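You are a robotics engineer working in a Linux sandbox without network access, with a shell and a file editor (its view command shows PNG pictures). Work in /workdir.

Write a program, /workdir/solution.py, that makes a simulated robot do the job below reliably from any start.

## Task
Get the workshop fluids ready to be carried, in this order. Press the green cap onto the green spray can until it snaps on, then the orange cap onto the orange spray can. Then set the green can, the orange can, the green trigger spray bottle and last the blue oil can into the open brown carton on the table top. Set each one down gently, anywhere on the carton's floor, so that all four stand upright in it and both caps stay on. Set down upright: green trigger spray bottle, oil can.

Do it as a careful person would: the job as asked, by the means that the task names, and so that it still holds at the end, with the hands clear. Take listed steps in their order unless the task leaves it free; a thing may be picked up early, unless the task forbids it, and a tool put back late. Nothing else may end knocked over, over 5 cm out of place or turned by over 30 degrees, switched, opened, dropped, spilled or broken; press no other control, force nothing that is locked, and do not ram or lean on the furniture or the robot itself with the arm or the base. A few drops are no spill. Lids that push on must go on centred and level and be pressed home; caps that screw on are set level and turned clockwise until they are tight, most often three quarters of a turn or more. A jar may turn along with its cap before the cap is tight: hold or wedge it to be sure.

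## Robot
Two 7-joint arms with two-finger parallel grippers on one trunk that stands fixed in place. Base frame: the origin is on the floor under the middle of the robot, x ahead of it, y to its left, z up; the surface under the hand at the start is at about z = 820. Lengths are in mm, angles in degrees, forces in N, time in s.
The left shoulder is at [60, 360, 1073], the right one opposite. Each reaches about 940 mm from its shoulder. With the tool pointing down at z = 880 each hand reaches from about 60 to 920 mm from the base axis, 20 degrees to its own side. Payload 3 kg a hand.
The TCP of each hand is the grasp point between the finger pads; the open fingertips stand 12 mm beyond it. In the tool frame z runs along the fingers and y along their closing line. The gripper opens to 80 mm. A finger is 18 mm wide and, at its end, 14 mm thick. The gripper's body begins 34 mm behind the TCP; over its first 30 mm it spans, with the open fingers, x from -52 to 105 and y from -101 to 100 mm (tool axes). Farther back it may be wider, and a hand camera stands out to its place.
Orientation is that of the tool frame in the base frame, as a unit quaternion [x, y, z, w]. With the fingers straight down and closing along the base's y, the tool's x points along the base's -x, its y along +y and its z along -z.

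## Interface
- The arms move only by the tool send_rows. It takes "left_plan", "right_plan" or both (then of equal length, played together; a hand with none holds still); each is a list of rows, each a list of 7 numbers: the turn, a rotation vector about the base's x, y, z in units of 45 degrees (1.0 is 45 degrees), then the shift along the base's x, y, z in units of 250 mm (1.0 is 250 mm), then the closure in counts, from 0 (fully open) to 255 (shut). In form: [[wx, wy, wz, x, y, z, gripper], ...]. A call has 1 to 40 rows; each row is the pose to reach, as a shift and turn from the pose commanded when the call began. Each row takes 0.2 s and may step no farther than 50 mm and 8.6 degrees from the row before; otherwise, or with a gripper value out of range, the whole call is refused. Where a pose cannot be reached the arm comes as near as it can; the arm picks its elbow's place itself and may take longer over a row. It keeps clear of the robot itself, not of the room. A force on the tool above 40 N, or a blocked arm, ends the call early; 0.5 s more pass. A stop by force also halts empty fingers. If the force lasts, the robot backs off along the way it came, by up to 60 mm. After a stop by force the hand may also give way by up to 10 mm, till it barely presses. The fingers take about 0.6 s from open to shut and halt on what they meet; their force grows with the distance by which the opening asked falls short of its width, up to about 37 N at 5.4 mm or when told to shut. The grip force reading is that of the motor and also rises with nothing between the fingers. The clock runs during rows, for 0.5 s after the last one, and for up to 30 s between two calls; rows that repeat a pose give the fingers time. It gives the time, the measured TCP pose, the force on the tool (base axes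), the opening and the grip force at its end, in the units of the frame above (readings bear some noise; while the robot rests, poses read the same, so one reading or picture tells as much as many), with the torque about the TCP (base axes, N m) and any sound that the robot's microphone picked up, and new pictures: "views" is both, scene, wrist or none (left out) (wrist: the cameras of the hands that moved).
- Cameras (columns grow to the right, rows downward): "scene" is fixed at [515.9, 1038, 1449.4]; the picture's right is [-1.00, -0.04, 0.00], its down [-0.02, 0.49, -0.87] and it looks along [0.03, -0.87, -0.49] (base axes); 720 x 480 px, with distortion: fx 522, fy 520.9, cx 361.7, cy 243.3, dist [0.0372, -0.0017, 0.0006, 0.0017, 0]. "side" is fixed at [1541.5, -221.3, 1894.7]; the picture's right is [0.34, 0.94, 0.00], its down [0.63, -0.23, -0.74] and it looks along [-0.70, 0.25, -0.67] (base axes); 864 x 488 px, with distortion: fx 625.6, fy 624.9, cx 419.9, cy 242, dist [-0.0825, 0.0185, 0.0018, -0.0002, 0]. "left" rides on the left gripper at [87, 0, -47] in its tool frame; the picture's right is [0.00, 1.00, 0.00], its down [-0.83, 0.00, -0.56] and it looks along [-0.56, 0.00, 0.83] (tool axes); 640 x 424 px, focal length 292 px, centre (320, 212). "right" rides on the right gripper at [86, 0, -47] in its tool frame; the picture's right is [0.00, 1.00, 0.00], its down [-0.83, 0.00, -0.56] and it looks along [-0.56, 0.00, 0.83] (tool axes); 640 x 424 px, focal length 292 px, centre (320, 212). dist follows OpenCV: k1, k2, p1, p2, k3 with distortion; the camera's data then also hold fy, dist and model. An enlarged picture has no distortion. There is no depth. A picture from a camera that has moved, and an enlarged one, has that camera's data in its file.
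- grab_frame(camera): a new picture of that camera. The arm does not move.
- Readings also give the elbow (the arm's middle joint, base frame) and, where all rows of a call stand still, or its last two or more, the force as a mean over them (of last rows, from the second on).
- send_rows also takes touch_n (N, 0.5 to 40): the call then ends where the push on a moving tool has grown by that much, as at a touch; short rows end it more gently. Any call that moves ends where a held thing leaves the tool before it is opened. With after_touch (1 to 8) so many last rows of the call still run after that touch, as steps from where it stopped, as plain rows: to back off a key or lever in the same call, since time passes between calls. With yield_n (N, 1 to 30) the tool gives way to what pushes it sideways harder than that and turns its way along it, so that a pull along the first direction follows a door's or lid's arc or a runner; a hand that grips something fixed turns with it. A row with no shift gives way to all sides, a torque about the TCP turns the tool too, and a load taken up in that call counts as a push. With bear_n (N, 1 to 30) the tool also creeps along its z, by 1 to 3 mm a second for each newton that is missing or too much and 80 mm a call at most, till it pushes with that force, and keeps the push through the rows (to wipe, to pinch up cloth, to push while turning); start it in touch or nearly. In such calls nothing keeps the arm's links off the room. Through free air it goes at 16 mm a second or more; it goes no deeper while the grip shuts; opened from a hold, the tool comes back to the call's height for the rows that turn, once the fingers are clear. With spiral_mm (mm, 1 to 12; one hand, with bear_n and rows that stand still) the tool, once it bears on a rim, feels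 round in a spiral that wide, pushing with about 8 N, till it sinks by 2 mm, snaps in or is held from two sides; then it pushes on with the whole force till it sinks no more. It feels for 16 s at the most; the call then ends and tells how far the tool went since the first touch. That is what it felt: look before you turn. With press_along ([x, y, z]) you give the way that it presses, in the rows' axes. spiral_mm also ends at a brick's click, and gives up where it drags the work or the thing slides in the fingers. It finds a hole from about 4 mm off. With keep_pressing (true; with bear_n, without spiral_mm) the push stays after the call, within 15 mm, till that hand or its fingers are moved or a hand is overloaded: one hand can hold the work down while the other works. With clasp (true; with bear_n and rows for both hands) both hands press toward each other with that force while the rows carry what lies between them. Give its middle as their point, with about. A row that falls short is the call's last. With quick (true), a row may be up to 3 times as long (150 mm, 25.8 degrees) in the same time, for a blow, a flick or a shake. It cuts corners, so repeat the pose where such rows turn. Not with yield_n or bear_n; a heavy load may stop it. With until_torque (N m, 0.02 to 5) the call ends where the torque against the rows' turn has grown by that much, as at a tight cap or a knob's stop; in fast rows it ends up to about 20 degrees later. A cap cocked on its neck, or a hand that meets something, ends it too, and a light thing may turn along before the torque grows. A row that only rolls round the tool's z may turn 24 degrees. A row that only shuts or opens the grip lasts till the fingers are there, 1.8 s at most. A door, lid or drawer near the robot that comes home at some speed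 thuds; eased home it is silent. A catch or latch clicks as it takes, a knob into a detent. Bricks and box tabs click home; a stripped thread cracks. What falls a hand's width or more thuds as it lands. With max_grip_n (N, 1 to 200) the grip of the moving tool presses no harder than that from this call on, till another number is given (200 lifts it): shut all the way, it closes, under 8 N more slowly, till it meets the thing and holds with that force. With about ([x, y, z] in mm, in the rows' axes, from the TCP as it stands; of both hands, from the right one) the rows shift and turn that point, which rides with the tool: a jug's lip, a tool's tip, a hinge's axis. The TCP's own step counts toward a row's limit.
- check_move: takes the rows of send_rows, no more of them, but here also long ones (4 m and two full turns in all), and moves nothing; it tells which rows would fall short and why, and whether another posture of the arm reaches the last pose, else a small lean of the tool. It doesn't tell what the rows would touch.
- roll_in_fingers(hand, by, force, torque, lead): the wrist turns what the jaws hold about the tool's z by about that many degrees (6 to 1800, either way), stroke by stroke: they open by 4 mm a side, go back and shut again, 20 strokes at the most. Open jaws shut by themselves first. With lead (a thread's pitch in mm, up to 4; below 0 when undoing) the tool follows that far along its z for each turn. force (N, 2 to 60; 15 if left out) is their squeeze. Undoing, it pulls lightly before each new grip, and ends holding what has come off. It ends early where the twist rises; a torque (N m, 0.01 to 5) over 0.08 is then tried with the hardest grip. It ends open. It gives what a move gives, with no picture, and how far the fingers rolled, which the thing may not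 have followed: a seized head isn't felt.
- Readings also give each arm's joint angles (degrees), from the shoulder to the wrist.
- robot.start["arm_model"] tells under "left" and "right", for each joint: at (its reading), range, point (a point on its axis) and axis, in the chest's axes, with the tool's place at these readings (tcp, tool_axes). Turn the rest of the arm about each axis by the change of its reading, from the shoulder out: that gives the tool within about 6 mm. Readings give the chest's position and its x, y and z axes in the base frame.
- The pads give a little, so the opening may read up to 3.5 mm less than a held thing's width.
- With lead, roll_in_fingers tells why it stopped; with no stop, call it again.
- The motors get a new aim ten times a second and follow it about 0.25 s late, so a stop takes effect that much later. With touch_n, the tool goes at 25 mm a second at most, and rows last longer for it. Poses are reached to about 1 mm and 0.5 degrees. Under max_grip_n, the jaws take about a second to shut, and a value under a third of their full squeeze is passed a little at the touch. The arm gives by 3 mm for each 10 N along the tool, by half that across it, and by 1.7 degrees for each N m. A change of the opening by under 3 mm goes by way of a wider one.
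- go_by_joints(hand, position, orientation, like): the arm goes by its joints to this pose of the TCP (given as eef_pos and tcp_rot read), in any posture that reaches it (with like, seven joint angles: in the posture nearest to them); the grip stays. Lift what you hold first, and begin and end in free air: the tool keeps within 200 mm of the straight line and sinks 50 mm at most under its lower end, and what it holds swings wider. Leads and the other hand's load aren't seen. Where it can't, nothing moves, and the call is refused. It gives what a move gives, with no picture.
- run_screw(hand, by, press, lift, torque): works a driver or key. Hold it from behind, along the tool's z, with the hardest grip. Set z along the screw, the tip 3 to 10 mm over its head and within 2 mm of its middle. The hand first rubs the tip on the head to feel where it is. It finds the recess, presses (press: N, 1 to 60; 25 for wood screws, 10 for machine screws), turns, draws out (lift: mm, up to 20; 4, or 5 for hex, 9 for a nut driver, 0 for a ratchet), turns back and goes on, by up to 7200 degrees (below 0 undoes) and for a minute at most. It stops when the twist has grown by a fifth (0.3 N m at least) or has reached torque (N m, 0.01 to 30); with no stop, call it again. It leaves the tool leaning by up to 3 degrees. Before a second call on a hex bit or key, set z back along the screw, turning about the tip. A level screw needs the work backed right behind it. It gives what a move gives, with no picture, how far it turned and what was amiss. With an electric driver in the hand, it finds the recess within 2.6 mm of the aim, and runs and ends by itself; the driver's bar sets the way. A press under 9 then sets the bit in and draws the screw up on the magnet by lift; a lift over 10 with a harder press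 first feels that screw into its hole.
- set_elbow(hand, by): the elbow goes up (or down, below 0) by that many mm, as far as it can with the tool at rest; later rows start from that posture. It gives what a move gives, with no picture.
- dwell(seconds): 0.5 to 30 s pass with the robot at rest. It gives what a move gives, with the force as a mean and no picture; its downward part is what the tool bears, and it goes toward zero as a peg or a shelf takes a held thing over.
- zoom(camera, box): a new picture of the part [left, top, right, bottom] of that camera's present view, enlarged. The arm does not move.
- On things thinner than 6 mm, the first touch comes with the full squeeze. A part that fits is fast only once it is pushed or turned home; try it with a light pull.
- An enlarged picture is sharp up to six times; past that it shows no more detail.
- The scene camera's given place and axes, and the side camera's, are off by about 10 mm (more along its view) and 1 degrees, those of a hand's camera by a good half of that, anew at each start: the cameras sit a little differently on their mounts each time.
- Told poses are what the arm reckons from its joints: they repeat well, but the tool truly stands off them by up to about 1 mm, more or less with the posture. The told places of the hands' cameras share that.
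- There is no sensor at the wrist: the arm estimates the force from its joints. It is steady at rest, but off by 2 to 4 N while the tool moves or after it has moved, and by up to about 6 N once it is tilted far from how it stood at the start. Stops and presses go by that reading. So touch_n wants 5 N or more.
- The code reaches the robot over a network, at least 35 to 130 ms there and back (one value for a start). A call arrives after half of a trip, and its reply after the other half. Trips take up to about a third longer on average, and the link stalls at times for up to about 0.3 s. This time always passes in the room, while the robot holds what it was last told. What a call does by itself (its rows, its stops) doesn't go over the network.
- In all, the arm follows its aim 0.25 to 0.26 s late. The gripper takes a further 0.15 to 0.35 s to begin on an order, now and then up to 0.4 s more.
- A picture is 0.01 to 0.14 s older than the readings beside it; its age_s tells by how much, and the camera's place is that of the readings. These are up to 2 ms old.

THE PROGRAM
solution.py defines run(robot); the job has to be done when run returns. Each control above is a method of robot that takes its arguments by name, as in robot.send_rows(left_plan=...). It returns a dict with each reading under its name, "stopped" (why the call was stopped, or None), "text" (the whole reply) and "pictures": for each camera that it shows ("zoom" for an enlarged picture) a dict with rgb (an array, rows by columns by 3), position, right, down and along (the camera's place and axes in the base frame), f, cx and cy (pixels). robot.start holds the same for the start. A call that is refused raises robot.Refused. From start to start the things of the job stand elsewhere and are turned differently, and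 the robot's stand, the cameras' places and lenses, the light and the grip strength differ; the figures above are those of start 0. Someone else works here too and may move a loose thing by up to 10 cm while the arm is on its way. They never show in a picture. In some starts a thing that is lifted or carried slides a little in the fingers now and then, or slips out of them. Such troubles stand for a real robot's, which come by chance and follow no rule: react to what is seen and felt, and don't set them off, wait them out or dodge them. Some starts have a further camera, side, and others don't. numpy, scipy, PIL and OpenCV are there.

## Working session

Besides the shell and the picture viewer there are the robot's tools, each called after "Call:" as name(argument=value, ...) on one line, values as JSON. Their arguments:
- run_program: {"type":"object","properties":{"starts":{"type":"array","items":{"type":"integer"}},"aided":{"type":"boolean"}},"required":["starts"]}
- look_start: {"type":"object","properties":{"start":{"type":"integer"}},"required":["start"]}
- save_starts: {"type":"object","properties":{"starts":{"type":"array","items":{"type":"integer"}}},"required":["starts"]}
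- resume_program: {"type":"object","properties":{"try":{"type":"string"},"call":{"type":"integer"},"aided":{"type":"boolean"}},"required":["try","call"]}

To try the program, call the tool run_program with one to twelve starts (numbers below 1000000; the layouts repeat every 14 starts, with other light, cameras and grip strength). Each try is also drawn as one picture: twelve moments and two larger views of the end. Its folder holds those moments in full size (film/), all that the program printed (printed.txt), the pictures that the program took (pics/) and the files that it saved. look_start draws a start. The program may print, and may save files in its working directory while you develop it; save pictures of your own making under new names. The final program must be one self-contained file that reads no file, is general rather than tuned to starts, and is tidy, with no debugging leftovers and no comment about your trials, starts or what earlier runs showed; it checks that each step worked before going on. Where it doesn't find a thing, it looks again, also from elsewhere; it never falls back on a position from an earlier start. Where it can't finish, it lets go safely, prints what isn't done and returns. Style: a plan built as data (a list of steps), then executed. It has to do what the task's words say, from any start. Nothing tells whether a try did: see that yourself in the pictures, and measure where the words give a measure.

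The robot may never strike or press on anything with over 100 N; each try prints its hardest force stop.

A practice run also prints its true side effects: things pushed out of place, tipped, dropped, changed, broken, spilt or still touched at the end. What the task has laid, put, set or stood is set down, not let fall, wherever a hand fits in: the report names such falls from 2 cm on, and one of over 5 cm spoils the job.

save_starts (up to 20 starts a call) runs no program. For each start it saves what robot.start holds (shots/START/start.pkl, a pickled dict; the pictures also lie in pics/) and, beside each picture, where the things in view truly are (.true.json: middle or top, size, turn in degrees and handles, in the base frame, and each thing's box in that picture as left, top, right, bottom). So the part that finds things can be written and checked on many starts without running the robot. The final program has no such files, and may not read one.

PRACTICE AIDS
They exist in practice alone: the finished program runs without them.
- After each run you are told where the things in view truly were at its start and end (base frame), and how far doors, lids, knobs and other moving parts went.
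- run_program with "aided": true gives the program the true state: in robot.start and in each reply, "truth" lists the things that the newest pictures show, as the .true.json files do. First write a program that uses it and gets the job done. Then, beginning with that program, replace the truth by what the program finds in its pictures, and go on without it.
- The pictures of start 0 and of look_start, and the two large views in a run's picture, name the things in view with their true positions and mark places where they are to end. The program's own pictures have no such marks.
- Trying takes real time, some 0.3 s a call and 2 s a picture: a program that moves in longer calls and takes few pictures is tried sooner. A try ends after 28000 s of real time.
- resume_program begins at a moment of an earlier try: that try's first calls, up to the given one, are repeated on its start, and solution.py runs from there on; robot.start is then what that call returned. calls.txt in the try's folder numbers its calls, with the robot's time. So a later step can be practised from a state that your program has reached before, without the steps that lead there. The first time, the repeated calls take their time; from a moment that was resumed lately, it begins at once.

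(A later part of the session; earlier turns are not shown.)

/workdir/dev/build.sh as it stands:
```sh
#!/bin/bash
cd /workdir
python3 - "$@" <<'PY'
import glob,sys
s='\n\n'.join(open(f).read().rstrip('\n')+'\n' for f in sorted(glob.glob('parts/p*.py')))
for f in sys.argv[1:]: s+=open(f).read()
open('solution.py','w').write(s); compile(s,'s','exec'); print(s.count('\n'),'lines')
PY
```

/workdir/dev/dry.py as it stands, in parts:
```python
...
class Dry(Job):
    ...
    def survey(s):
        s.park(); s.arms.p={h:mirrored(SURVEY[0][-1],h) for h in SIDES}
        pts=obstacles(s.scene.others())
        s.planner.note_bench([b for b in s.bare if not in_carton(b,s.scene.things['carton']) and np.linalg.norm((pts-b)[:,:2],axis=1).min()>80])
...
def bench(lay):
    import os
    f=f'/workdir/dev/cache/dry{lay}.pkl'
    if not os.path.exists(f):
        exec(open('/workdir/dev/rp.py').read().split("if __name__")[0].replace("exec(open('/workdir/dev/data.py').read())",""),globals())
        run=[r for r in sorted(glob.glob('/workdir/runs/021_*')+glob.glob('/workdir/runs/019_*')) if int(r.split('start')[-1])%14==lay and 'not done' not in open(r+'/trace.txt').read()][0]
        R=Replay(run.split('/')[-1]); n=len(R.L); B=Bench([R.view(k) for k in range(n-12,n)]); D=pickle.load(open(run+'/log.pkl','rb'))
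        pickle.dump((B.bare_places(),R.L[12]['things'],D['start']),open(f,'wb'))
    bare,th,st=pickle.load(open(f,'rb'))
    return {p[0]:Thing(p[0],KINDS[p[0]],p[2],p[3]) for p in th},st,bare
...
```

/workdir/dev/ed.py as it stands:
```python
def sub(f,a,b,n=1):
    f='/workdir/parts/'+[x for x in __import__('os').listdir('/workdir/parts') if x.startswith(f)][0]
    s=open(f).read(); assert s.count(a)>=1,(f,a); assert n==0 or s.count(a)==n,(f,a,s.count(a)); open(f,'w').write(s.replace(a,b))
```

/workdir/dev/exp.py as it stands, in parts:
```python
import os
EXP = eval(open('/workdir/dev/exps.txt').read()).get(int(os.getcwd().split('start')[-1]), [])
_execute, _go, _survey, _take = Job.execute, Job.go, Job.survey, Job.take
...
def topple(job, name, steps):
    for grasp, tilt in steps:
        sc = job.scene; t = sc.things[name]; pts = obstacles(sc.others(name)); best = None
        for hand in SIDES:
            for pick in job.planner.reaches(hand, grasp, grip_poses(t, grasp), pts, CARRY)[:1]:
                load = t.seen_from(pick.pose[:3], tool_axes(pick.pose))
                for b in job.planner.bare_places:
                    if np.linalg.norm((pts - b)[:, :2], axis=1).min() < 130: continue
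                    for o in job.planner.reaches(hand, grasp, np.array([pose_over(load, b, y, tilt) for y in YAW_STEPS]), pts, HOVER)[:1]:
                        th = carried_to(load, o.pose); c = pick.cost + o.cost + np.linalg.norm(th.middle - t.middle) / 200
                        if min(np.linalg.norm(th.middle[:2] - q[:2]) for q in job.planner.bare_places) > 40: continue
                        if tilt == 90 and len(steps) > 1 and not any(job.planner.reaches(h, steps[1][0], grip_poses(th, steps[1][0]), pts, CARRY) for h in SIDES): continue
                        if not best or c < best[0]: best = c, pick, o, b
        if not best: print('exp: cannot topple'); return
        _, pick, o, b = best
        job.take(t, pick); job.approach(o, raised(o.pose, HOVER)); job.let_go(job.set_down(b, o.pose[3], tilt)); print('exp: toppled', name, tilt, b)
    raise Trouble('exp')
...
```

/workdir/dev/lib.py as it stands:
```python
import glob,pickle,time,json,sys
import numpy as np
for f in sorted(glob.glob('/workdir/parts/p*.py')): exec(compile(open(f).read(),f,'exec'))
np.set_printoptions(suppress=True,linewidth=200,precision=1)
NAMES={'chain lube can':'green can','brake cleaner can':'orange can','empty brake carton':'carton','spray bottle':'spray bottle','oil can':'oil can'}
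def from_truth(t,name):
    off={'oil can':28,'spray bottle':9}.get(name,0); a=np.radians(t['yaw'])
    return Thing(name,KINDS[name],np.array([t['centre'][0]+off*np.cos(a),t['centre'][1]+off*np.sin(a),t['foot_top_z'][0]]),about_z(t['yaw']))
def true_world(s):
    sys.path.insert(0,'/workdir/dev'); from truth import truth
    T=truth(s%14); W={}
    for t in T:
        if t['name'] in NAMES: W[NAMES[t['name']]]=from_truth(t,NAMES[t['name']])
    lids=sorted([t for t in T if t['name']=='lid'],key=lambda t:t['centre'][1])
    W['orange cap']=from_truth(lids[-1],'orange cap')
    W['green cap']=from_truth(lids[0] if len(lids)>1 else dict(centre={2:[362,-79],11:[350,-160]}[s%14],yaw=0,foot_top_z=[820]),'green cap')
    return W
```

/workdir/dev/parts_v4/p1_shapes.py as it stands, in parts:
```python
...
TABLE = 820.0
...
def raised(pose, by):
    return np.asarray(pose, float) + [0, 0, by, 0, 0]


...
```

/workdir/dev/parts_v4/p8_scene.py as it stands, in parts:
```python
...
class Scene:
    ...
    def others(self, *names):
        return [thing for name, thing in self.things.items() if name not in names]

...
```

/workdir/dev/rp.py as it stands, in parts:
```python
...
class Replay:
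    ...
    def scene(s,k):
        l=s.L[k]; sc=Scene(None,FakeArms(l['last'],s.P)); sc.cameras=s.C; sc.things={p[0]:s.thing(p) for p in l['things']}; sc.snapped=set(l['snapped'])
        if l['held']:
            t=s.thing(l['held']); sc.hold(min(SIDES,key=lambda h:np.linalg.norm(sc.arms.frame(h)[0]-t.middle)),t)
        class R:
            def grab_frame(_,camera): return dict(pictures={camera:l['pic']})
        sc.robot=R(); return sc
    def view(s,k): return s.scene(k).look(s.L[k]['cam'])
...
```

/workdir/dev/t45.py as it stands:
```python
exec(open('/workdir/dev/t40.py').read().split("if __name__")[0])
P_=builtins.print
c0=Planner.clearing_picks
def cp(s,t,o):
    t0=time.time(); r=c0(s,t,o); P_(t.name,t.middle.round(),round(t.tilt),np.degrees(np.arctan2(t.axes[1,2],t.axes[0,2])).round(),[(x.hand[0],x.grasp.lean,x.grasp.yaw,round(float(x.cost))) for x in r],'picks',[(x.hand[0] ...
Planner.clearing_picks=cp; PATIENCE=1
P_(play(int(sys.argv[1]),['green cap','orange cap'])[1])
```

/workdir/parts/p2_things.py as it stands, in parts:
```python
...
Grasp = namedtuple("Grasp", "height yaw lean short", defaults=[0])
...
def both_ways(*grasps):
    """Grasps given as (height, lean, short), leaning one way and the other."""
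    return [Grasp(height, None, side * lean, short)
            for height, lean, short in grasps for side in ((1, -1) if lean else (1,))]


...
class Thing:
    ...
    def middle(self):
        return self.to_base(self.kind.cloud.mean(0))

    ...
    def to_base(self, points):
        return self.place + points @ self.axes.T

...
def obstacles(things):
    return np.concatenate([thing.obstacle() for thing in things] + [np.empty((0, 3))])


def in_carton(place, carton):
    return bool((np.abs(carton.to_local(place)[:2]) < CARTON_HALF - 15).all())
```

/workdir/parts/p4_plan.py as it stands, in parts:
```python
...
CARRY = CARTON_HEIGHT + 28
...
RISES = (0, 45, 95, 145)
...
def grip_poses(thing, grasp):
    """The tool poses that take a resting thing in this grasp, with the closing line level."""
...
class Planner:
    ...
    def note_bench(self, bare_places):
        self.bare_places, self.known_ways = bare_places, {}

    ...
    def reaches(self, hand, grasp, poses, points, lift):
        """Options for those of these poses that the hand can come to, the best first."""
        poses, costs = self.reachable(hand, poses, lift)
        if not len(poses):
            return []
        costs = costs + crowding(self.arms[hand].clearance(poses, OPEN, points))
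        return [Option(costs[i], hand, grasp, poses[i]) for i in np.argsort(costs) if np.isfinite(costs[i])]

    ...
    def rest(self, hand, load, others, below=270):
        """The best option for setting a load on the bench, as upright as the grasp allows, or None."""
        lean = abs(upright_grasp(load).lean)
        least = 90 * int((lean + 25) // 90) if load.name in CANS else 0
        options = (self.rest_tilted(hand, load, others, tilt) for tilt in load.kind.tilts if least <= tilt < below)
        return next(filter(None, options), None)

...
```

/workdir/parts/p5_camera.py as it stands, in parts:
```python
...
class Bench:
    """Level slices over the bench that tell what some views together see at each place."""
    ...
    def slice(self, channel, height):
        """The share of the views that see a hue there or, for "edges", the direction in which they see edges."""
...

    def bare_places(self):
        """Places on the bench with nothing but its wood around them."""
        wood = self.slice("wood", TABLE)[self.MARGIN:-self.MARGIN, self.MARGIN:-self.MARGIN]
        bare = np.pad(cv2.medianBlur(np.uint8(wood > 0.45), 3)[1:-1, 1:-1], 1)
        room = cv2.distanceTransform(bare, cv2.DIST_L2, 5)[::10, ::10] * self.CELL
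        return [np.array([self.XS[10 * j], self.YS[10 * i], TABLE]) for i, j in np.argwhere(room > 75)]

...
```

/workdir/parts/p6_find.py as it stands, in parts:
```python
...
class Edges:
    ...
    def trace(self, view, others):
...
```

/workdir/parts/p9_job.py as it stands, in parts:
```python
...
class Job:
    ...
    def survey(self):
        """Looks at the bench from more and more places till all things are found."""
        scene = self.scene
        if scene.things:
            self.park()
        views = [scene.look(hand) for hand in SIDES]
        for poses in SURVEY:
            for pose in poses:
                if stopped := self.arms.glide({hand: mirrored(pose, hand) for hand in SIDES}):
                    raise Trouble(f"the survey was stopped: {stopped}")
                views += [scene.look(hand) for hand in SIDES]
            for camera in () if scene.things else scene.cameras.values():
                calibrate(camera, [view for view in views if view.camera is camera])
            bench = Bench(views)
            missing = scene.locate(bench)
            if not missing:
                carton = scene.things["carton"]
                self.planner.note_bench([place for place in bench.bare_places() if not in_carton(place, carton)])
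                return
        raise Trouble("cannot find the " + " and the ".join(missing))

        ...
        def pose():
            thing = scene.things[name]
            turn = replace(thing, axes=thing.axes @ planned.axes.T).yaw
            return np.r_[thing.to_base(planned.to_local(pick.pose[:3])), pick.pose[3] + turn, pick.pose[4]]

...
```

```bash
cd /workdir/dev; export OPENBLAS_NUM_THREADS=1; python3 - <<'EOF'
from ed import sub
sub('p5','''    def bare_places(self):
        """Places on the bench with nothing but its wood around them."""
        wood = self.slice("wood", TABLE)[self.MARGIN:-self.MARGIN, self.MARGIN:-self.MARGIN]
        bare = np.pad(cv2.medianBlur(np.uint8(wood > 0.45), 3)[1:-1, 1:-1], 1)
''','''    def bare_places(self, things):
        """Places on the bench with nothing around them but its wood and these things."""
        bare = np.uint8(self.slice("wood", TABLE)[self.MARGIN:-self.MARGIN, self.MARGIN:-self.MARGIN] > 0.45)
        for thing in things:
            for cell in (thing.to_base(thing.kind.cloud)[:, :2] - [self.XS[0], self.YS[0]]) / self.CELL:
                cv2.circle(bare, np.int32(cell.round()).tolist(), 4, 1, -1)
        bare = np.pad(cv2.medianBlur(bare, 3)[1:-1, 1:-1], 1)
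''')
sub('p9','''                carton = scene.things["carton"]
                self.planner.note_bench([place for place in bench.bare_places() if not in_carton(place, carton)])
''','''                places = bench.bare_places(thing for thing in scene.others() if not thing.is_upright)
                self.planner.note_bench([place for place in places if not in_carton(place, scene.things["carton"])])
''')
s=open('dry.py').read().replace("pts=obstacles(s.scene.others())","pts=obstacles([t for t in s.scene.others() if t.is_upright])").replace("B.bare_places()","B.bare_places([])")
open('dry.py','w').write(s)
EOF
(python3 t45.py 2033 > o1.txt 2>&1 & python3 t45.py 3034 > o2.txt 2>&1; wait); cut -c1-230 o1.txt o2.txt
cat > t46.py <<'EOF'
exec(open('/workdir/dev/rp.py').read().split("if __name__")[0])
import re
for run in ('024_start62','022_start82','023_start96','019_start60'):
    T=open(f'/workdir/runs/{run}/trace.txt').read().split('\n')
    i=[i for i,l in enumerate(T) if l.startswith('locate')][1]; k=int(T[i-1].split()[1]); R=Replay(run); B=Bench([R.view(j) for j in range(k-11,k+1)]); th=[t for t in R.scene(k+1).others() if not t.is_upright]
    a={tuple(p) for p in B.bare_places([])}; b={tuple(p) for p in B.bare_places(th)}; print(run,[(t.name,t.middle.round()) for t in th],len(a),[(int(p[0]),int(p[1])) for p in b-a])
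EOF
python3 t46.py
```

```text
green cap [ 844. -405.  842.] 180 0.0 [('r', 180, None, 183), ('r', -180, None, 183), ('r', -165, None, 185), ('r', 165, None, 185)] picks [('r', 165, None), ('r', -165, None), ('r', 180, None), ('r', -180, None)] 4
green cap [ 650. -480.  843.] 180 30.0 [('r', -148, None, 95), ('r', 122, None, 96), ('r', 180, None, 182), ('r', -180, None, 182), ('r', 165, None, 182), ('r', -165, None, 183), ('r', 148, None, 183)] picks [('r', 122, None), ('r
green cap [ 556. -502.  853.] 90 -75.0 [('r', 32, None, 3), ('r', -58, None, 3), ('r', 90, 90, 92), ('r', 90, None, 92), ('r', -115, -90, 92), ('r', -90, None, 92), ('r', -122, None, 93), ('r', -148, None, 96)] picks [('r', 32, No
2033 L12 green cap ok [ 844. -405.] dir0 t180 gap53 green can ['green cap', 'green cap', 'green cap'] [] 13s
green cap [ 662. -364.  842.] 180 0.0 [('r', -148, None, 93), ('r', 122, None, 94), ('r', 180, None, 182), ('r', -180, None, 182), ('r', 165, None, 182), ('r', -165, None, 182), ('r', 148, None, 183)] picks [('r', 122, None), ('r'
green cap [ 600. -453.  853.] 90 -90.0 [('r', -58, None, 3), ('r', 32, None, 3), ('r', 90, 90, 91), ('r', 90, None, 92), ('r', -90, None, 92), ('r', -115, -90, 92), ('r', -122, None, 93), ('r', 90, -90, 93), ('r', 115, -90, 93), (
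3034 L3 green cap ok [ 662. -364.] dir0 t180 gap104 green can ['green cap', 'green cap'] [] 7s
024_start62 [('orange can', array([530., 266., 853.]))] 114 [(450, 270), (500, 270), (500, 320), (500, 220), (500, 120), (450, 320), (500, 170), (450, 370), (450, 420), (450, 220), (450, 170)]
022_start82 [] 67 []
023_start96 [] 47 []
019_start60 [] 43 []
```

```bash
cd /workdir/dev; export OPENBLAS_NUM_THREADS=1; (python3 t40.py 0 330 'green can,orange can' > o1.txt 2>&1 &  (python3 t40.py 1000 150 'spray bottle' > o2.txt 2>&1; python3 t40.py 2000 200 'green cap,orange cap' > o3.txt 2>&1); wait); tail -qn1 o1.txt o2.txt o3.txt; cat o1.txt o2.txt o3.txt | grep FAIL | grep -v "no hand has" | cut -c1-170
python3 - <<'EOF'
s=open('exp.py').read()
s=s.replace("""            for pick in job.planner.reaches(hand, grasp, grip_poses(t, grasp), pts, CARRY)[:1]:
""","""          for grasp in (grasps if isinstance(grasps, list) else [grasps]):
            for pick in job.planner.reaches(hand, grasp, grip_poses(t, grasp), pts, CARRY)[:1]:
""").replace("for grasp, tilt in steps:","for grasps, tilt in steps:")
open('exp.py','w').write(s)
open('exps.txt','w').write("""{1000:[('before','green can','lay',both_ways((160,58,6))),('prefer','green can',lambda o:o.grasp.lean==90 and o.grasp.height==85)],
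 1001:[('before','green can','lay',both_ways((160,58,6))),('prefer','green can',lambda o:abs(o.grasp.lean)==119)],
 1002:[('before','orange can','lay',both_ways((160,58,6))),('prefer','orange can',lambda o:o.grasp.height==55)],
 1003:[('before','spray bottle','lay',[Grasp(140,y,l,2) for y in (90,-90) for l in (75,-75,88,-88)]),('prefer','spray bottle',lambda o:o.grasp.lean==98)],
 1004:[('before','spray bottle','lay',[Grasp(140,y,l,2) for y in (90,-90) for l in (75,-75,88,-88)]),('prefer','spray bottle',lambda o:o.grasp.lean==-100)],
 1005:[('before','spray bottle','lay',[Grasp(140,y,l,2) for y in (90,-90) for l in (75,-75,88,-88)]),('prefer','spray bottle',lambda o:abs(o.grasp.lean)==75)],
 1006:[('before','green cap','flip')],
}""")
EOF
./build.sh dev/spy.py dev/exp.py
```

```text
140 runs 16 failed
127 runs 15 failed
38 runs 1 failed
1885 lines
```

Call:
run_program(starts=[1000,1001,1002,1003,1004,1005,1006], aided=true)

```text
start 1000: the program ran to its end; ended at 502 s after 298 calls; force stops 0; side effects: none; picture: runs/025_start1000/film.png
truly, at the start (base frame, mm): chain lube can middle [673.0, -381.0, 901.0], turned 89.0 degrees; brake cleaner can middle [519.0, 395.0, 901.0], turned 4.0 degrees; empty brake carton middle [590.0, 9.0, 865.0], turned -90.0 degrees; spray bottle middle [333.0, 101.0, 932.0], turned -73.0 degrees; oil can middle [321.0, -85.0, 913.0], turned 159.0 degrees; thru axle middle [710.0, 283.0, 864.0], turned -41.0 degrees; spray bottle trigger middle [324.0, 130.0, 1000.0], turned to -0.0 degrees (shut 0.0, open 20.0); red rebound knob middle [687.0, 360.0, 839.0], turned to 0.0 degrees (shut 0.0, open 180.0); lid middle [400.0, 259.0, 843.0], turned -90.0 degrees; lid middle [410.0, -241.0, 843.0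], turned -90.0 degrees; slide gauge middle [761.0, -101.0, 826.0], turned -90.0 degrees; sliding jaw middle [778.0, -40.0, 828.0], slid to -0.0 (shut 0.0, open 125.0); suspension fork middle [894.0, 287.0, 855.0], turned -39.0 degrees
truly, at the end (base frame, mm): chain lube can middle [639.0, -103.0, 904.0], turned 160.0 degrees; brake cleaner can middle [540.0, -99.0, 904.0], turned -32.0 degrees; empty brake carton middle [590.0, 9.0, 865.0], turned -90.0 degrees; spray bottle middle [644.0, 11.0, 935.0], turned -90.0 degrees; oil can middle [554.0, 60.0, 916.0], turned 104.0 degrees
truly, parts that move: spray bottle trigger turns from 0 (shut) to 20 (open) degrees: -0 at the start, -0 to -0 on the way, -0 at the end; red rebound knob turns from 0 (shut) to 180 (open) degrees: 0 at the start, 0 to 0 on the way, 0 at the end; sliding jaw slides from 0 (shut) to 125 (open) mm: -0 at the start, -0 to -0 on the way, -0 at the end
138 exp: toppled green can 90 [ 550. -330.  820.]
138 trouble: exp
164 exp: clearing green can right (85, None, 90, 7)
233 exp: clearing green can right (85, None, -90, 7)

start 1001: the program ran to its end; ended at 426 s after 245 calls; force stops 1, the hardest at 40 N; side effects: none; picture: runs/025_start1001/film.png
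truly, at the start (base frame, mm): chain lube can middle [782.0, -325.0, 901.0], turned -70.0 degrees; brake cleaner can middle [715.0, 305.0, 901.0], turned -95.0 degrees; empty brake carton middle [771.0, 48.0, 865.0], turned -96.0 degrees; spray bottle middle [600.0, 196.0, 932.0], turned 77.0 degrees; oil can middle [526.0, 24.0, 913.0], turned -48.0 degrees; spray bottle trigger middle [593.0, 166.0, 1000.0], turned to -0.0 degrees (shut 0.0, open 20.0); lid middle [600.0, 309.0, 843.0], turned -90.0 degrees; lid middle [610.0, -191.0, 843.0], turned -90.0 degrees
truly, at the end (base frame, mm): chain lube can middle [814.0, -11.0, 904.0], turned -90.0 degrees; brake cleaner can middle [833.0, 153.0, 904.0], turned -115.0 degrees; empty brake carton middle [771.0, 48.0, 865.0], turned -96.0 degrees; spray bottle middle [726.0, 102.0, 935.0], turned 68.0 degrees; oil can middle [738.0, -6.0, 916.0], turned -127.0 degrees
truly, parts that move: spray bottle trigger turns from 0 (shut) to 20 (open) degrees: -0 at the start, -0 to -0 on the way, -0 at the end; sliding jaw slides from 0 (shut) to 125 (open) mm: 0 at the start, 0 to 0 on the way, 0 at the end; red rebound knob turns from 0 (shut) to 180 (open) degrees: 0 at the start, 0 to 0 on the way, 0 at the end
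130 trouble: the right hand was stopped: stopped in row 3 (right hand): the force on the tool passed its limit at 40 N (the readings are from after the st
146 trouble: the green can does not come to rest
161 trouble: the green can does not come to rest
175 trouble: the green can does not come to rest
190 trouble: the green can does not come to rest
209 trouble: the green can is not where it was

start 1002: the program ran to its end; ended at 603 s after 359 calls; force stops 0; side effects: none; picture: runs/025_start1002/film.png
truly, at the start (base frame, mm): chain lube can middle [628.0, -323.0, 901.0], turned -148.0 degrees; brake cleaner can middle [539.0, 222.0, 901.0], turned -178.0 degrees; empty brake carton middle [616.0, -1.0, 865.0], turned -101.0 degrees; spray bottle middle [393.0, 107.0, 932.0], turned 136.0 degrees; oil can middle [394.0, -61.0, 913.0], turned 96.0 degrees; spray bottle trigger middle [415.0, 86.0, 1000.0], turned to -0.0 degrees (shut 0.0, open 20.0); lid middle [460.0, -245.0, 843.0], turned -90.0 degrees; lid middle [450.0, 255.0, 843.0], turned -90.0 degrees; thru axle middle [760.0, 333.0, 864.0], turned -41.0 degrees; red rebound knob middle [737.0, 410.0, 839.0], turned to 0.0 degrees (shut 0.0, open 180.0); slide gauge middle [811.0, -105.0, 826.0], turned -90.0 degrees; parts brush middle [860.0, -440.0, 837.0], turned -80.0 degrees
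truly, at the end (base frame, mm): chain lube can middle [615.0, -5.0, 904.0], turned -119.0 degrees; brake cleaner can middle [588.0, 119.0, 904.0], turned 76.0 degrees; empty brake carton middle [616.0, -1.0, 865.0], turned -101.0 degrees; spray bottle middle [681.0, 59.0, 935.0], turned 94.0 degrees; oil can middle [594.0, -88.0, 916.0], turned -40.0 degrees
truly, parts that move: spray bottle trigger turns from 0 (shut) to 20 (open) degrees: -0 at the start, -0 to -0 on the way, -0 at the end; red rebound knob turns from 0 (shut) to 180 (open) degrees: 0 at the start, 0 to 0 on the way, 0 at the end; sliding jaw slides from 0 (shut) to 125 (open) mm: 0 at the start, 0 to 0 on the way, 0 at the end
179 exp: toppled orange can 90 [450. 370. 820.]
179 trouble: exp
202 exp: clearing orange can left (55, None, 90, 7)
272 exp: clearing orange can left (160, None, 58, 6)
297 trouble: the left hand touched something on its way down
322 exp: clearing orange can left (160, None, -58, 6)
343 trouble: the left hand touched something on its way down
368 exp: clearing orange can left (110, None, -90, 7)

start 1003: the program ran to its end; ended at 336 s after 201 calls; force stops 1, the hardest at 47 N; side effects: none; picture: runs/025_start1003/film.png
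truly, at the start (base frame, mm): chain lube can middle [823.0, -388.0, 901.0], turned 94.0 degrees; brake cleaner can middle [698.0, 429.0, 901.0], turned -83.0 degrees; empty brake carton middle [792.0, 40.0, 865.0], turned -88.0 degrees; spray bottle middle [524.0, 166.0, 932.0], turned -18.0 degrees; oil can middle [578.0, -20.0, 913.0], turned 89.0 degrees; spray bottle trigger middle [495.0, 176.0, 1000.0], turned to -0.0 degrees (shut 0.0, open 20.0); lid middle [600.0, 335.0, 843.0], turned -90.0 degrees; lid middle [610.0, -165.0, 843.0], turned -90.0 degrees; thru axle middle [910.0, 383.0, 864.0], turned -41.0 degrees
truly, at the end (base frame, mm): chain lube can middle [846.0, -70.0, 904.0], turned 150.0 degrees; brake cleaner can middle [745.0, -40.0, 904.0], turned -150.0 degrees; empty brake carton middle [792.0, 40.0, 865.0], turned -88.0 degrees; spray bottle middle [823.0, 41.0, 935.0], turned 167.0 degrees; oil can middle [792.0, 128.0, 916.0], turned 153.0 degrees
truly, parts that move: spray bottle trigger turns from 0 (shut) to 20 (open) degrees: -0 at the start, -0 to -0 on the way, -0 at the end; sliding jaw slides from 0 (shut) to 125 (open) mm: -0 at the start, -0 to -0 on the way, -0 at the end; red rebound knob turns from 0 (shut) to 180 (open) degrees: 0 at the start, 0 to 0 on the way, 0 at the end
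187 trouble: the left hand was stopped: stopped in row 3 (left hand): the force on the tool passed its limit at 47 N (the readings are from after the stop

start 1004: the program ran to its end; ended at 361 s after 198 calls; force stops 1, the hardest at 40 N; side effects: none; picture: runs/025_start1004/film.png
truly, at the start (base frame, mm): chain lube can middle [659.0, -475.0, 901.0], turned 149.0 degrees; brake cleaner can middle [543.0, 415.0, 901.0], turned 64.0 degrees; empty brake carton middle [639.0, 5.0, 865.0], turned 87.0 degrees; spray bottle middle [389.0, 122.0, 932.0], turned 179.0 degrees; oil can middle [363.0, -52.0, 913.0], turned -9.0 degrees; spray bottle trigger middle [419.0, 122.0, 1000.0], turned to -0.0 degrees (shut 0.0, open 20.0); thru axle middle [710.0, 383.0, 864.0], turned -41.0 degrees; lid middle [459.0, 250.0, 843.0], turned -90.0 degrees; lid middle [469.0, -250.0, 843.0], turned -90.0 degrees; red rebound knob middle [687.0, 460.0, 839.0], turned to 0.0 degrees (shut 0.0, open 180.0); suspension fork middle [894.0, 387.0, 855.0], turned -39.0 degrees
truly, at the end (base frame, mm): chain lube can middle [587.0, -20.0, 904.0], turned -173.0 degrees; brake cleaner can middle [692.0, 110.0, 904.0], turned 42.0 degrees; empty brake carton middle [639.0, 5.0, 865.0], turned 87.0 degrees; spray bottle middle [604.0, 98.0, 935.0], turned -123.0 degrees; oil can middle [672.0, -44.0, 916.0], turned -77.0 degrees
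truly, parts that move: spray bottle trigger turns from 0 (shut) to 20 (open) degrees: -0 at the start, -0 to -0 on the way, -0 at the end; red rebound knob turns from 0 (shut) to 180 (open) degrees: 0 at the start, 0 to 0 on the way, 0 at the end; sliding jaw slides from 0 (shut) to 125 (open) mm: 0 at the start, 0 to 0 on the way, 0 at the end
199 trouble: the left hand was stopped: stopped in row 3 (left hand): the force on the tool passed its limit at 40 N (the readings are from after the stop

start 1005: the program ran to its end; ended at 337 s after 200 calls; force stops 1, the hardest at 49 N; side effects: none; picture: runs/025_start1005/film.png
truly, at the start (base frame, mm): chain lube can middle [412.0, -426.0, 901.0], turned 161.0 degrees; brake cleaner can middle [798.0, 169.0, 901.0], turned -41.0 degrees; empty brake carton middle [614.0, -143.0, 865.0], turned 45.0 degrees; spray bottle middle [510.0, 142.0, 932.0], turned 0.0 degrees; oil can middle [399.0, -56.0, 913.0], turned -38.0 degrees; spray bottle trigger middle [479.0, 142.0, 1000.0], turned to -0.0 degrees (shut 0.0, open 20.0); slide gauge middle [697.0, -309.0, 826.0], turned -135.0 degrees; sliding jaw middle [752.0, -278.0, 828.0], slid to 0.0 (shut 0.0, open 125.0); parts brush middle [580.0, -495.0, 837.0], turned -125.0 degrees; sponge middle [743.0, -502.0, 836.0]; 4 mm hex key middle [823.0, -393.0, 822.0], turned -135.0 degrees; 5 mm hex key middle [869.0, -439.0, 822.0], turned -135.0 degrees; lid middle [696.0, 201.0, 843.0], turned -135.0 degrees; lid middle [349.0, -160.0, 843.0], turned -135.0 degrees
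truly, at the end (base frame, mm): chain lube can middle [723.0, -98.0, 904.0], turned -174.0 degrees; brake cleaner can middle [653.0, -33.0, 904.0], turned -56.0 degrees; empty brake carton middle [614.0, -143.0, 865.0], turned 45.0 degrees; spray bottle middle [641.0, -171.0, 935.0], turned 90.0 degrees; oil can middle [553.0, -219.0, 916.0], turned 150.0 degrees; spray bottle trigger middle [640.0, -201.0, 1003.0], turned to -0.0 degrees (shut 0.0, open 20.0); parts brush middle [580.0, -495.0, 837.0], turned -125.0 degrees
truly, parts that move: spray bottle trigger turns from 0 (shut) to 20 (open) degrees: -0 at the start, -0 to -0 on the way, -0 at the end; sliding jaw slides from 0 (shut) to 125 (open) mm: 0 at the start, 0 to 0 on the way, 0 at the end; red rebound knob turns from 0 (shut) to 180 (open) degrees: 0 at the start, 0 to 0 on the way, 0 at the end
191 trouble: the left hand was stopped: stopped in row 3 (left hand): the force on the tool passed its limit at 49 N (the readings are from after the stop

start 1006: the program ran to its end; ended at 297 s after 178 calls; force stops 0; side effects: none; picture: runs/025_start1006/film.png
truly, at the start (base frame, mm): chain lube can middle [872.0, -519.0, 901.0], turned 25.0 degrees; brake cleaner can middle [674.0, 278.0, 901.0], turned -69.0 degrees; empty brake carton middle [790.0, -129.0, 865.0], turned -90.0 degrees; spray bottle middle [618.0, -40.0, 932.0], turned 179.0 degrees; oil can middle [611.0, -208.0, 913.0], turned -99.0 degrees; spray bottle trigger middle [649.0, -41.0, 1000.0], turned to -0.0 degrees (shut 0.0, open 20.0); lid middle [600.0, 121.0, 843.0], turned -90.0 degrees; lid middle [610.0, -379.0, 843.0], turned -90.0 degrees
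truly, at the end (base frame, mm): chain lube can middle [838.0, -130.0, 904.0], turned 64.0 degrees; brake cleaner can middle [837.0, -22.0, 904.0], turned -54.0 degrees; empty brake carton middle [790.0, -129.0, 865.0], turned -90.0 degrees; spray bottle middle [744.0, -37.0, 935.0], turned -106.0 degrees; oil can middle [756.0, -179.0, 916.0], turned -104.0 degrees
truly, parts that move: spray bottle trigger turns from 0 (shut) to 20 (open) degrees: -0 at the start, -0 to -0 on the way, -0 at the end; red rebound knob turns from 0 (shut) to 180 (open) degrees: 0 at the start, 0 to 0 on the way, 0 at the end; sliding jaw slides from 0 (shut) to 125 (open) mm: 0 at the start, 0 to 0 on the way, 0 at the end
16 exp: cannot topple
```

```bash
cd /workdir/runs; for s in 1001 1003 1004 1005; do echo == $s; grep -B6 -A2 -m1 "trouble: the .* hand was stopped" 025_start$s/trace.txt | cut -c1-150; done; echo == 1002;  grep -B6 "touched something" 025_start1002/trace.txt | cut -c1-150; grep "^locate" 025_start1002/trace.txt | grep -o "orange can[^ ]* [^ ]* [^ ]*" | xargs -d'\n' echo
```

```text
== 1001
121.7 r [782.2, -329.1, 982.6, 80.0, 58.1] F[-0.1, 0.6, -2.8] w65.3  
123.2 r [782.0, -329.0, 1012.4, 80.0, 58.1] F[0.3, -1.0, -3.1] w65.3  
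124.8 r [782.3, -329.7, 1101.2, 79.9, 58.1] F[0.2, -0.5, -3.4] w65.3  
127.1 r [737.4, -300.4, 1101.7, 77.4, 13.4] F[-1.7, 0.0, -4.4] w65.3  
129.5 r [695.2, -269.4, 988.1, 75.1, -32.5] F[-0.2, 1.7, 26.1] w64.6  
130.5 r [695.6, -271.0, 985.7, 75.1, -32.5] F[-2.2, 0.7, -1.7] w64.6  (right hand): the force on the tool passed its limit at 40 N (the readings are f
## trouble: the right hand was stopped: stopped in row 3 (right hand): the force on the tool passed its limit at 40 N (the readings are from after the
133.8 r [695.7, -271.2, 1204.2, 75.3, -32.6] F[-2.0, -1.1, -2.4] w64.6  
136.2 r [673.3, -302.3, 1153.2, 82.6, 12.6] F[-1.1, 1.4, -2.6] w64.6  
== 1003
look 31 left let_go
## done: set the orange can into the carton
182.0 l [688.5, 112.2, 1084.7, -67.6, 44.8] F[0.6, 0.2, 0.8] w79.9  
184.3 l [533.2, 166.7, 1107.8, -107.6, 75.1] F[0.5, 1.3, -1.2] w79.9  
185.7 l [532.3, 165.9, 1051.9, -107.7, 75.8] F[-2.4, 1.9, 22.2] w79.9  
186.7 l [532.8, 166.2, 1052.3, -107.4, 76.0] F[-1.3, 0.5, 2.3] w79.9  (left hand): the force on the tool passed its limit at 47 N (the readings are fr
## trouble: the left hand was stopped: stopped in row 3 (left hand): the force on the tool passed its limit at 47 N (the readings are from after the s
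188.7 l [532.8, 166.8, 1132.3, -107.4, 75.6] F[-2.5, 1.1, 0.1] w79.9  
190.8 l [466.4, 317.6, 1191.2, -78.6, 47.1] F[-1.4, -0.1, -1.2] w79.9  
== 1004
look 31 left let_go
## done: set the orange can into the carton
193.6 l [536.4, 117.0, 1083.3, -54.0, 37.9] F[1.3, -2.1, 1.8] w79.9  
196.3 l [380.0, 123.7, 1107.7, -90.4, 74.7] F[-0.3, -1.5, 2.5] w79.9  
197.7 l [382.4, 123.0, 1052.2, -89.9, 75.8] F[0.0, -1.9, 24.6] w79.9  
199.0 l [382.8, 123.1, 1052.0, -89.9, 75.8] F[-0.1, -1.5, 6.5] w79.9  (left hand): the force on the tool passed its limit at 40 N (the readings are fr
## trouble: the left hand was stopped: stopped in row 3 (left hand): the force on the tool passed its limit at 40 N (the readings are from after the s
201.3 l [382.5, 124.1, 1131.6, -89.8, 75.6] F[-1.5, -2.9, 1.9] w79.9  
203.5 l [391.0, 296.3, 1190.7, -69.8, 46.7] F[-0.3, -4.1, 1.3] w79.9  
== 1005
## done: set the orange can into the carton
184.0 l [656.4, -32.5, 1108.4, -30.5, 14.8] F[-0.9, -0.3, -0.9] w80.0  
186.2 l [509.4, 100.1, 1107.3, -60.4, 44.6] F[-0.3, -0.3, -1.5] w80.0  
188.3 l [519.3, 143.7, 1108.5, -90.6, 75.3] F[-0.6, 1.0, -0.4] w80.0  
189.7 l [520.4, 144.1, 1054.7, -90.7, 75.9] F[0.3, 0.9, 24.6] w80.0  
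190.8 l [520.1, 143.9, 1055.5, -90.7, 75.9] F[-0.6, 0.5, 2.7] w80.0  (left hand): the force on the tool passed its limit at 49 N (the readings are fro
## trouble: the left hand was stopped: stopped in row 3 (left hand): the force on the tool passed its limit at 49 N (the readings are from after the s
192.7 l [520.2, 144.6, 1135.0, -90.6, 75.9] F[1.6, 0.4, -0.6] w80.0  
194.7 l [460.1, 306.8, 1192.8, -70.4, 47.2] F[-1.6, -0.5, -2.5] w80.0  
== 1002
288.6 l [665.6, 377.1, 1092.0, -77.8, -18.3] F[-0.2, 0.0, 0.7] w79.9  
292.0 l [653.1, 454.0, 962.5, 9.2, -31.4] F[-1.9, -0.4, 1.2] w79.9  
293.1 l [652.1, 454.7, 944.7, 9.1, -31.6] F[-1.8, -0.4, 0.0] w79.9  
look 59 left take
294.6 l [652.2, 454.9, 929.6, 9.7, -31.5] F[-1.7, 0.1, 0.7] w79.9  
297.2 l [653.0, 453.9, 896.2, 9.7, -31.4] F[-2.8, -0.5, 3.0] w79.9 0 (left hand): the force on the tool changed by as much as was asked; the commanded
## trouble: the left hand touched something on its way down
--
335.9 l [666.4, 377.2, 1091.9, -167.6, 13.4] F[-1.5, 0.1, -0.1] w79.9  
337.7 l [651.7, 454.4, 963.1, -170.6, 31.2] F[-2.6, 1.1, 1.2] w79.9  
338.9 l [653.2, 454.1, 944.1, -170.6, 31.5] F[-1.5, 0.8, 0.2] w79.9  
look 72 left take
340.4 l [653.3, 454.2, 929.8, -170.7, 31.5] F[-1.4, 1.0, 0.7] w79.9  
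342.9 l [651.7, 454.0, 896.6, -171.1, 31.4] F[-2.6, -0.1, 2.5] w79.9 0 (left hand): the force on the tool changed by as much as was asked; the command
## trouble: the left hand touched something on its way down
orange can[539, 222, 820]y0t0 orange can[451, 373, 855]y94t91 orange can[491, 428, 853]y104t89 orange can[492, 428, 853]y104t89 orange can[492, 428, 853]y104t89 orange can[450, 371, 820]y-55t0 orange can[589, 119, 823]y-96t0
```

```bash
cd /workdir/dev; export OPENBLAS_NUM_THREADS=1; python3 - <<'EOF'
from ed import sub
sub('p4','''                  for pose in (start, goal)]
''','''                  for pose in (start, goal)]
        safe = max(floors)
        heights = [{floor, *(safe + rise for rise in RISES)} for floor in floors]
''')
sub('p4','''                RISES, RISES, detours,''','''                *heights, detours,''')
sub('p4','''            first = raised(start, max(floors[0] + up - start[2], 0))
            last = raised(goal, max(floors[1] + down - goal[2], 0))
''','''            first, last = raised(start, max(up - start[2], 0)), raised(goal, max(down - goal[2], 0))
''')
sub('p4','via[2] = max(via[2], max(floors) + crest)','via[2] = max(via[2], safe + crest)')
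sub('p4','''            fuss = 0.3 * np.linalg.norm(detour) + 120 * pivot + 100 * abs(share - 0.5)
''','''            fuss = (0.3 * np.linalg.norm(detour) + 120 * pivot + 100 * abs(share - 0.5)
                    + 5 * max(safe - min(up, down), 0))
''')
sub('p4','''                options.append(pick._replace(cost=pick.cost + rest.cost))
''','''                lever = np.linalg.norm((pick.pose[:3] - thing.middle)[:2])
                options.append(pick._replace(cost=pick.cost + rest.cost + lever / 60))
''')
open('exps.txt','w').write("""{1001:[('before','green can','lay',both_ways((110,90,7))),('prefer','green can',lambda o:abs(o.grasp.lean)==119)],
 1002:[('before','orange can','lay',both_ways((110,90,7))),('prefer','orange can',lambda o:abs(o.grasp.lean)==58)],
 1003:[('drop','spray bottle',0.3),('prefer','spray bottle',lambda o:o.grasp.lean==98)],
 1004:[('drop','spray bottle',0.33),('prefer','spray bottle',lambda o:o.grasp.lean==-100)],
 1005:[('drop','spray bottle',0.3),('prefer','spray bottle',lambda o:abs(o.grasp.lean)==75)],
 1010:[('drop','spray bottle',0.25),('prefer','spray bottle',lambda o:o.grasp.lean in(98,-100))],
 1008:[('before','green cap','flip')],
}""")
EOF
python3 t40.py 29,88,158,269,376, 200 'green can,orange can' | cut -c1-150; ./build.sh dev/spy.py dev/exp.py
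```

```text
29 L13 green can ok [ 675. -422.] dir36 t90 gap120 carton ['green can'] [] 2s
88 L7 green can ok [ 816. -225.] dir-24 t90 gap50 carton ['green can'] [] 2s
158 L5 orange can ok [630. 356.] dir12 t90 gap66 spray bottle ['orange can'] [] 1s
269 L12 green can ok [ 866. -428.] dir-168 t90 gap98 carton ['green can'] [] 2s
376 L5 green can ok [ 940. -305.] dir-120 t90 gap69 carton ['green can'] [] 1s
5 runs 0 failed
1888 lines
```

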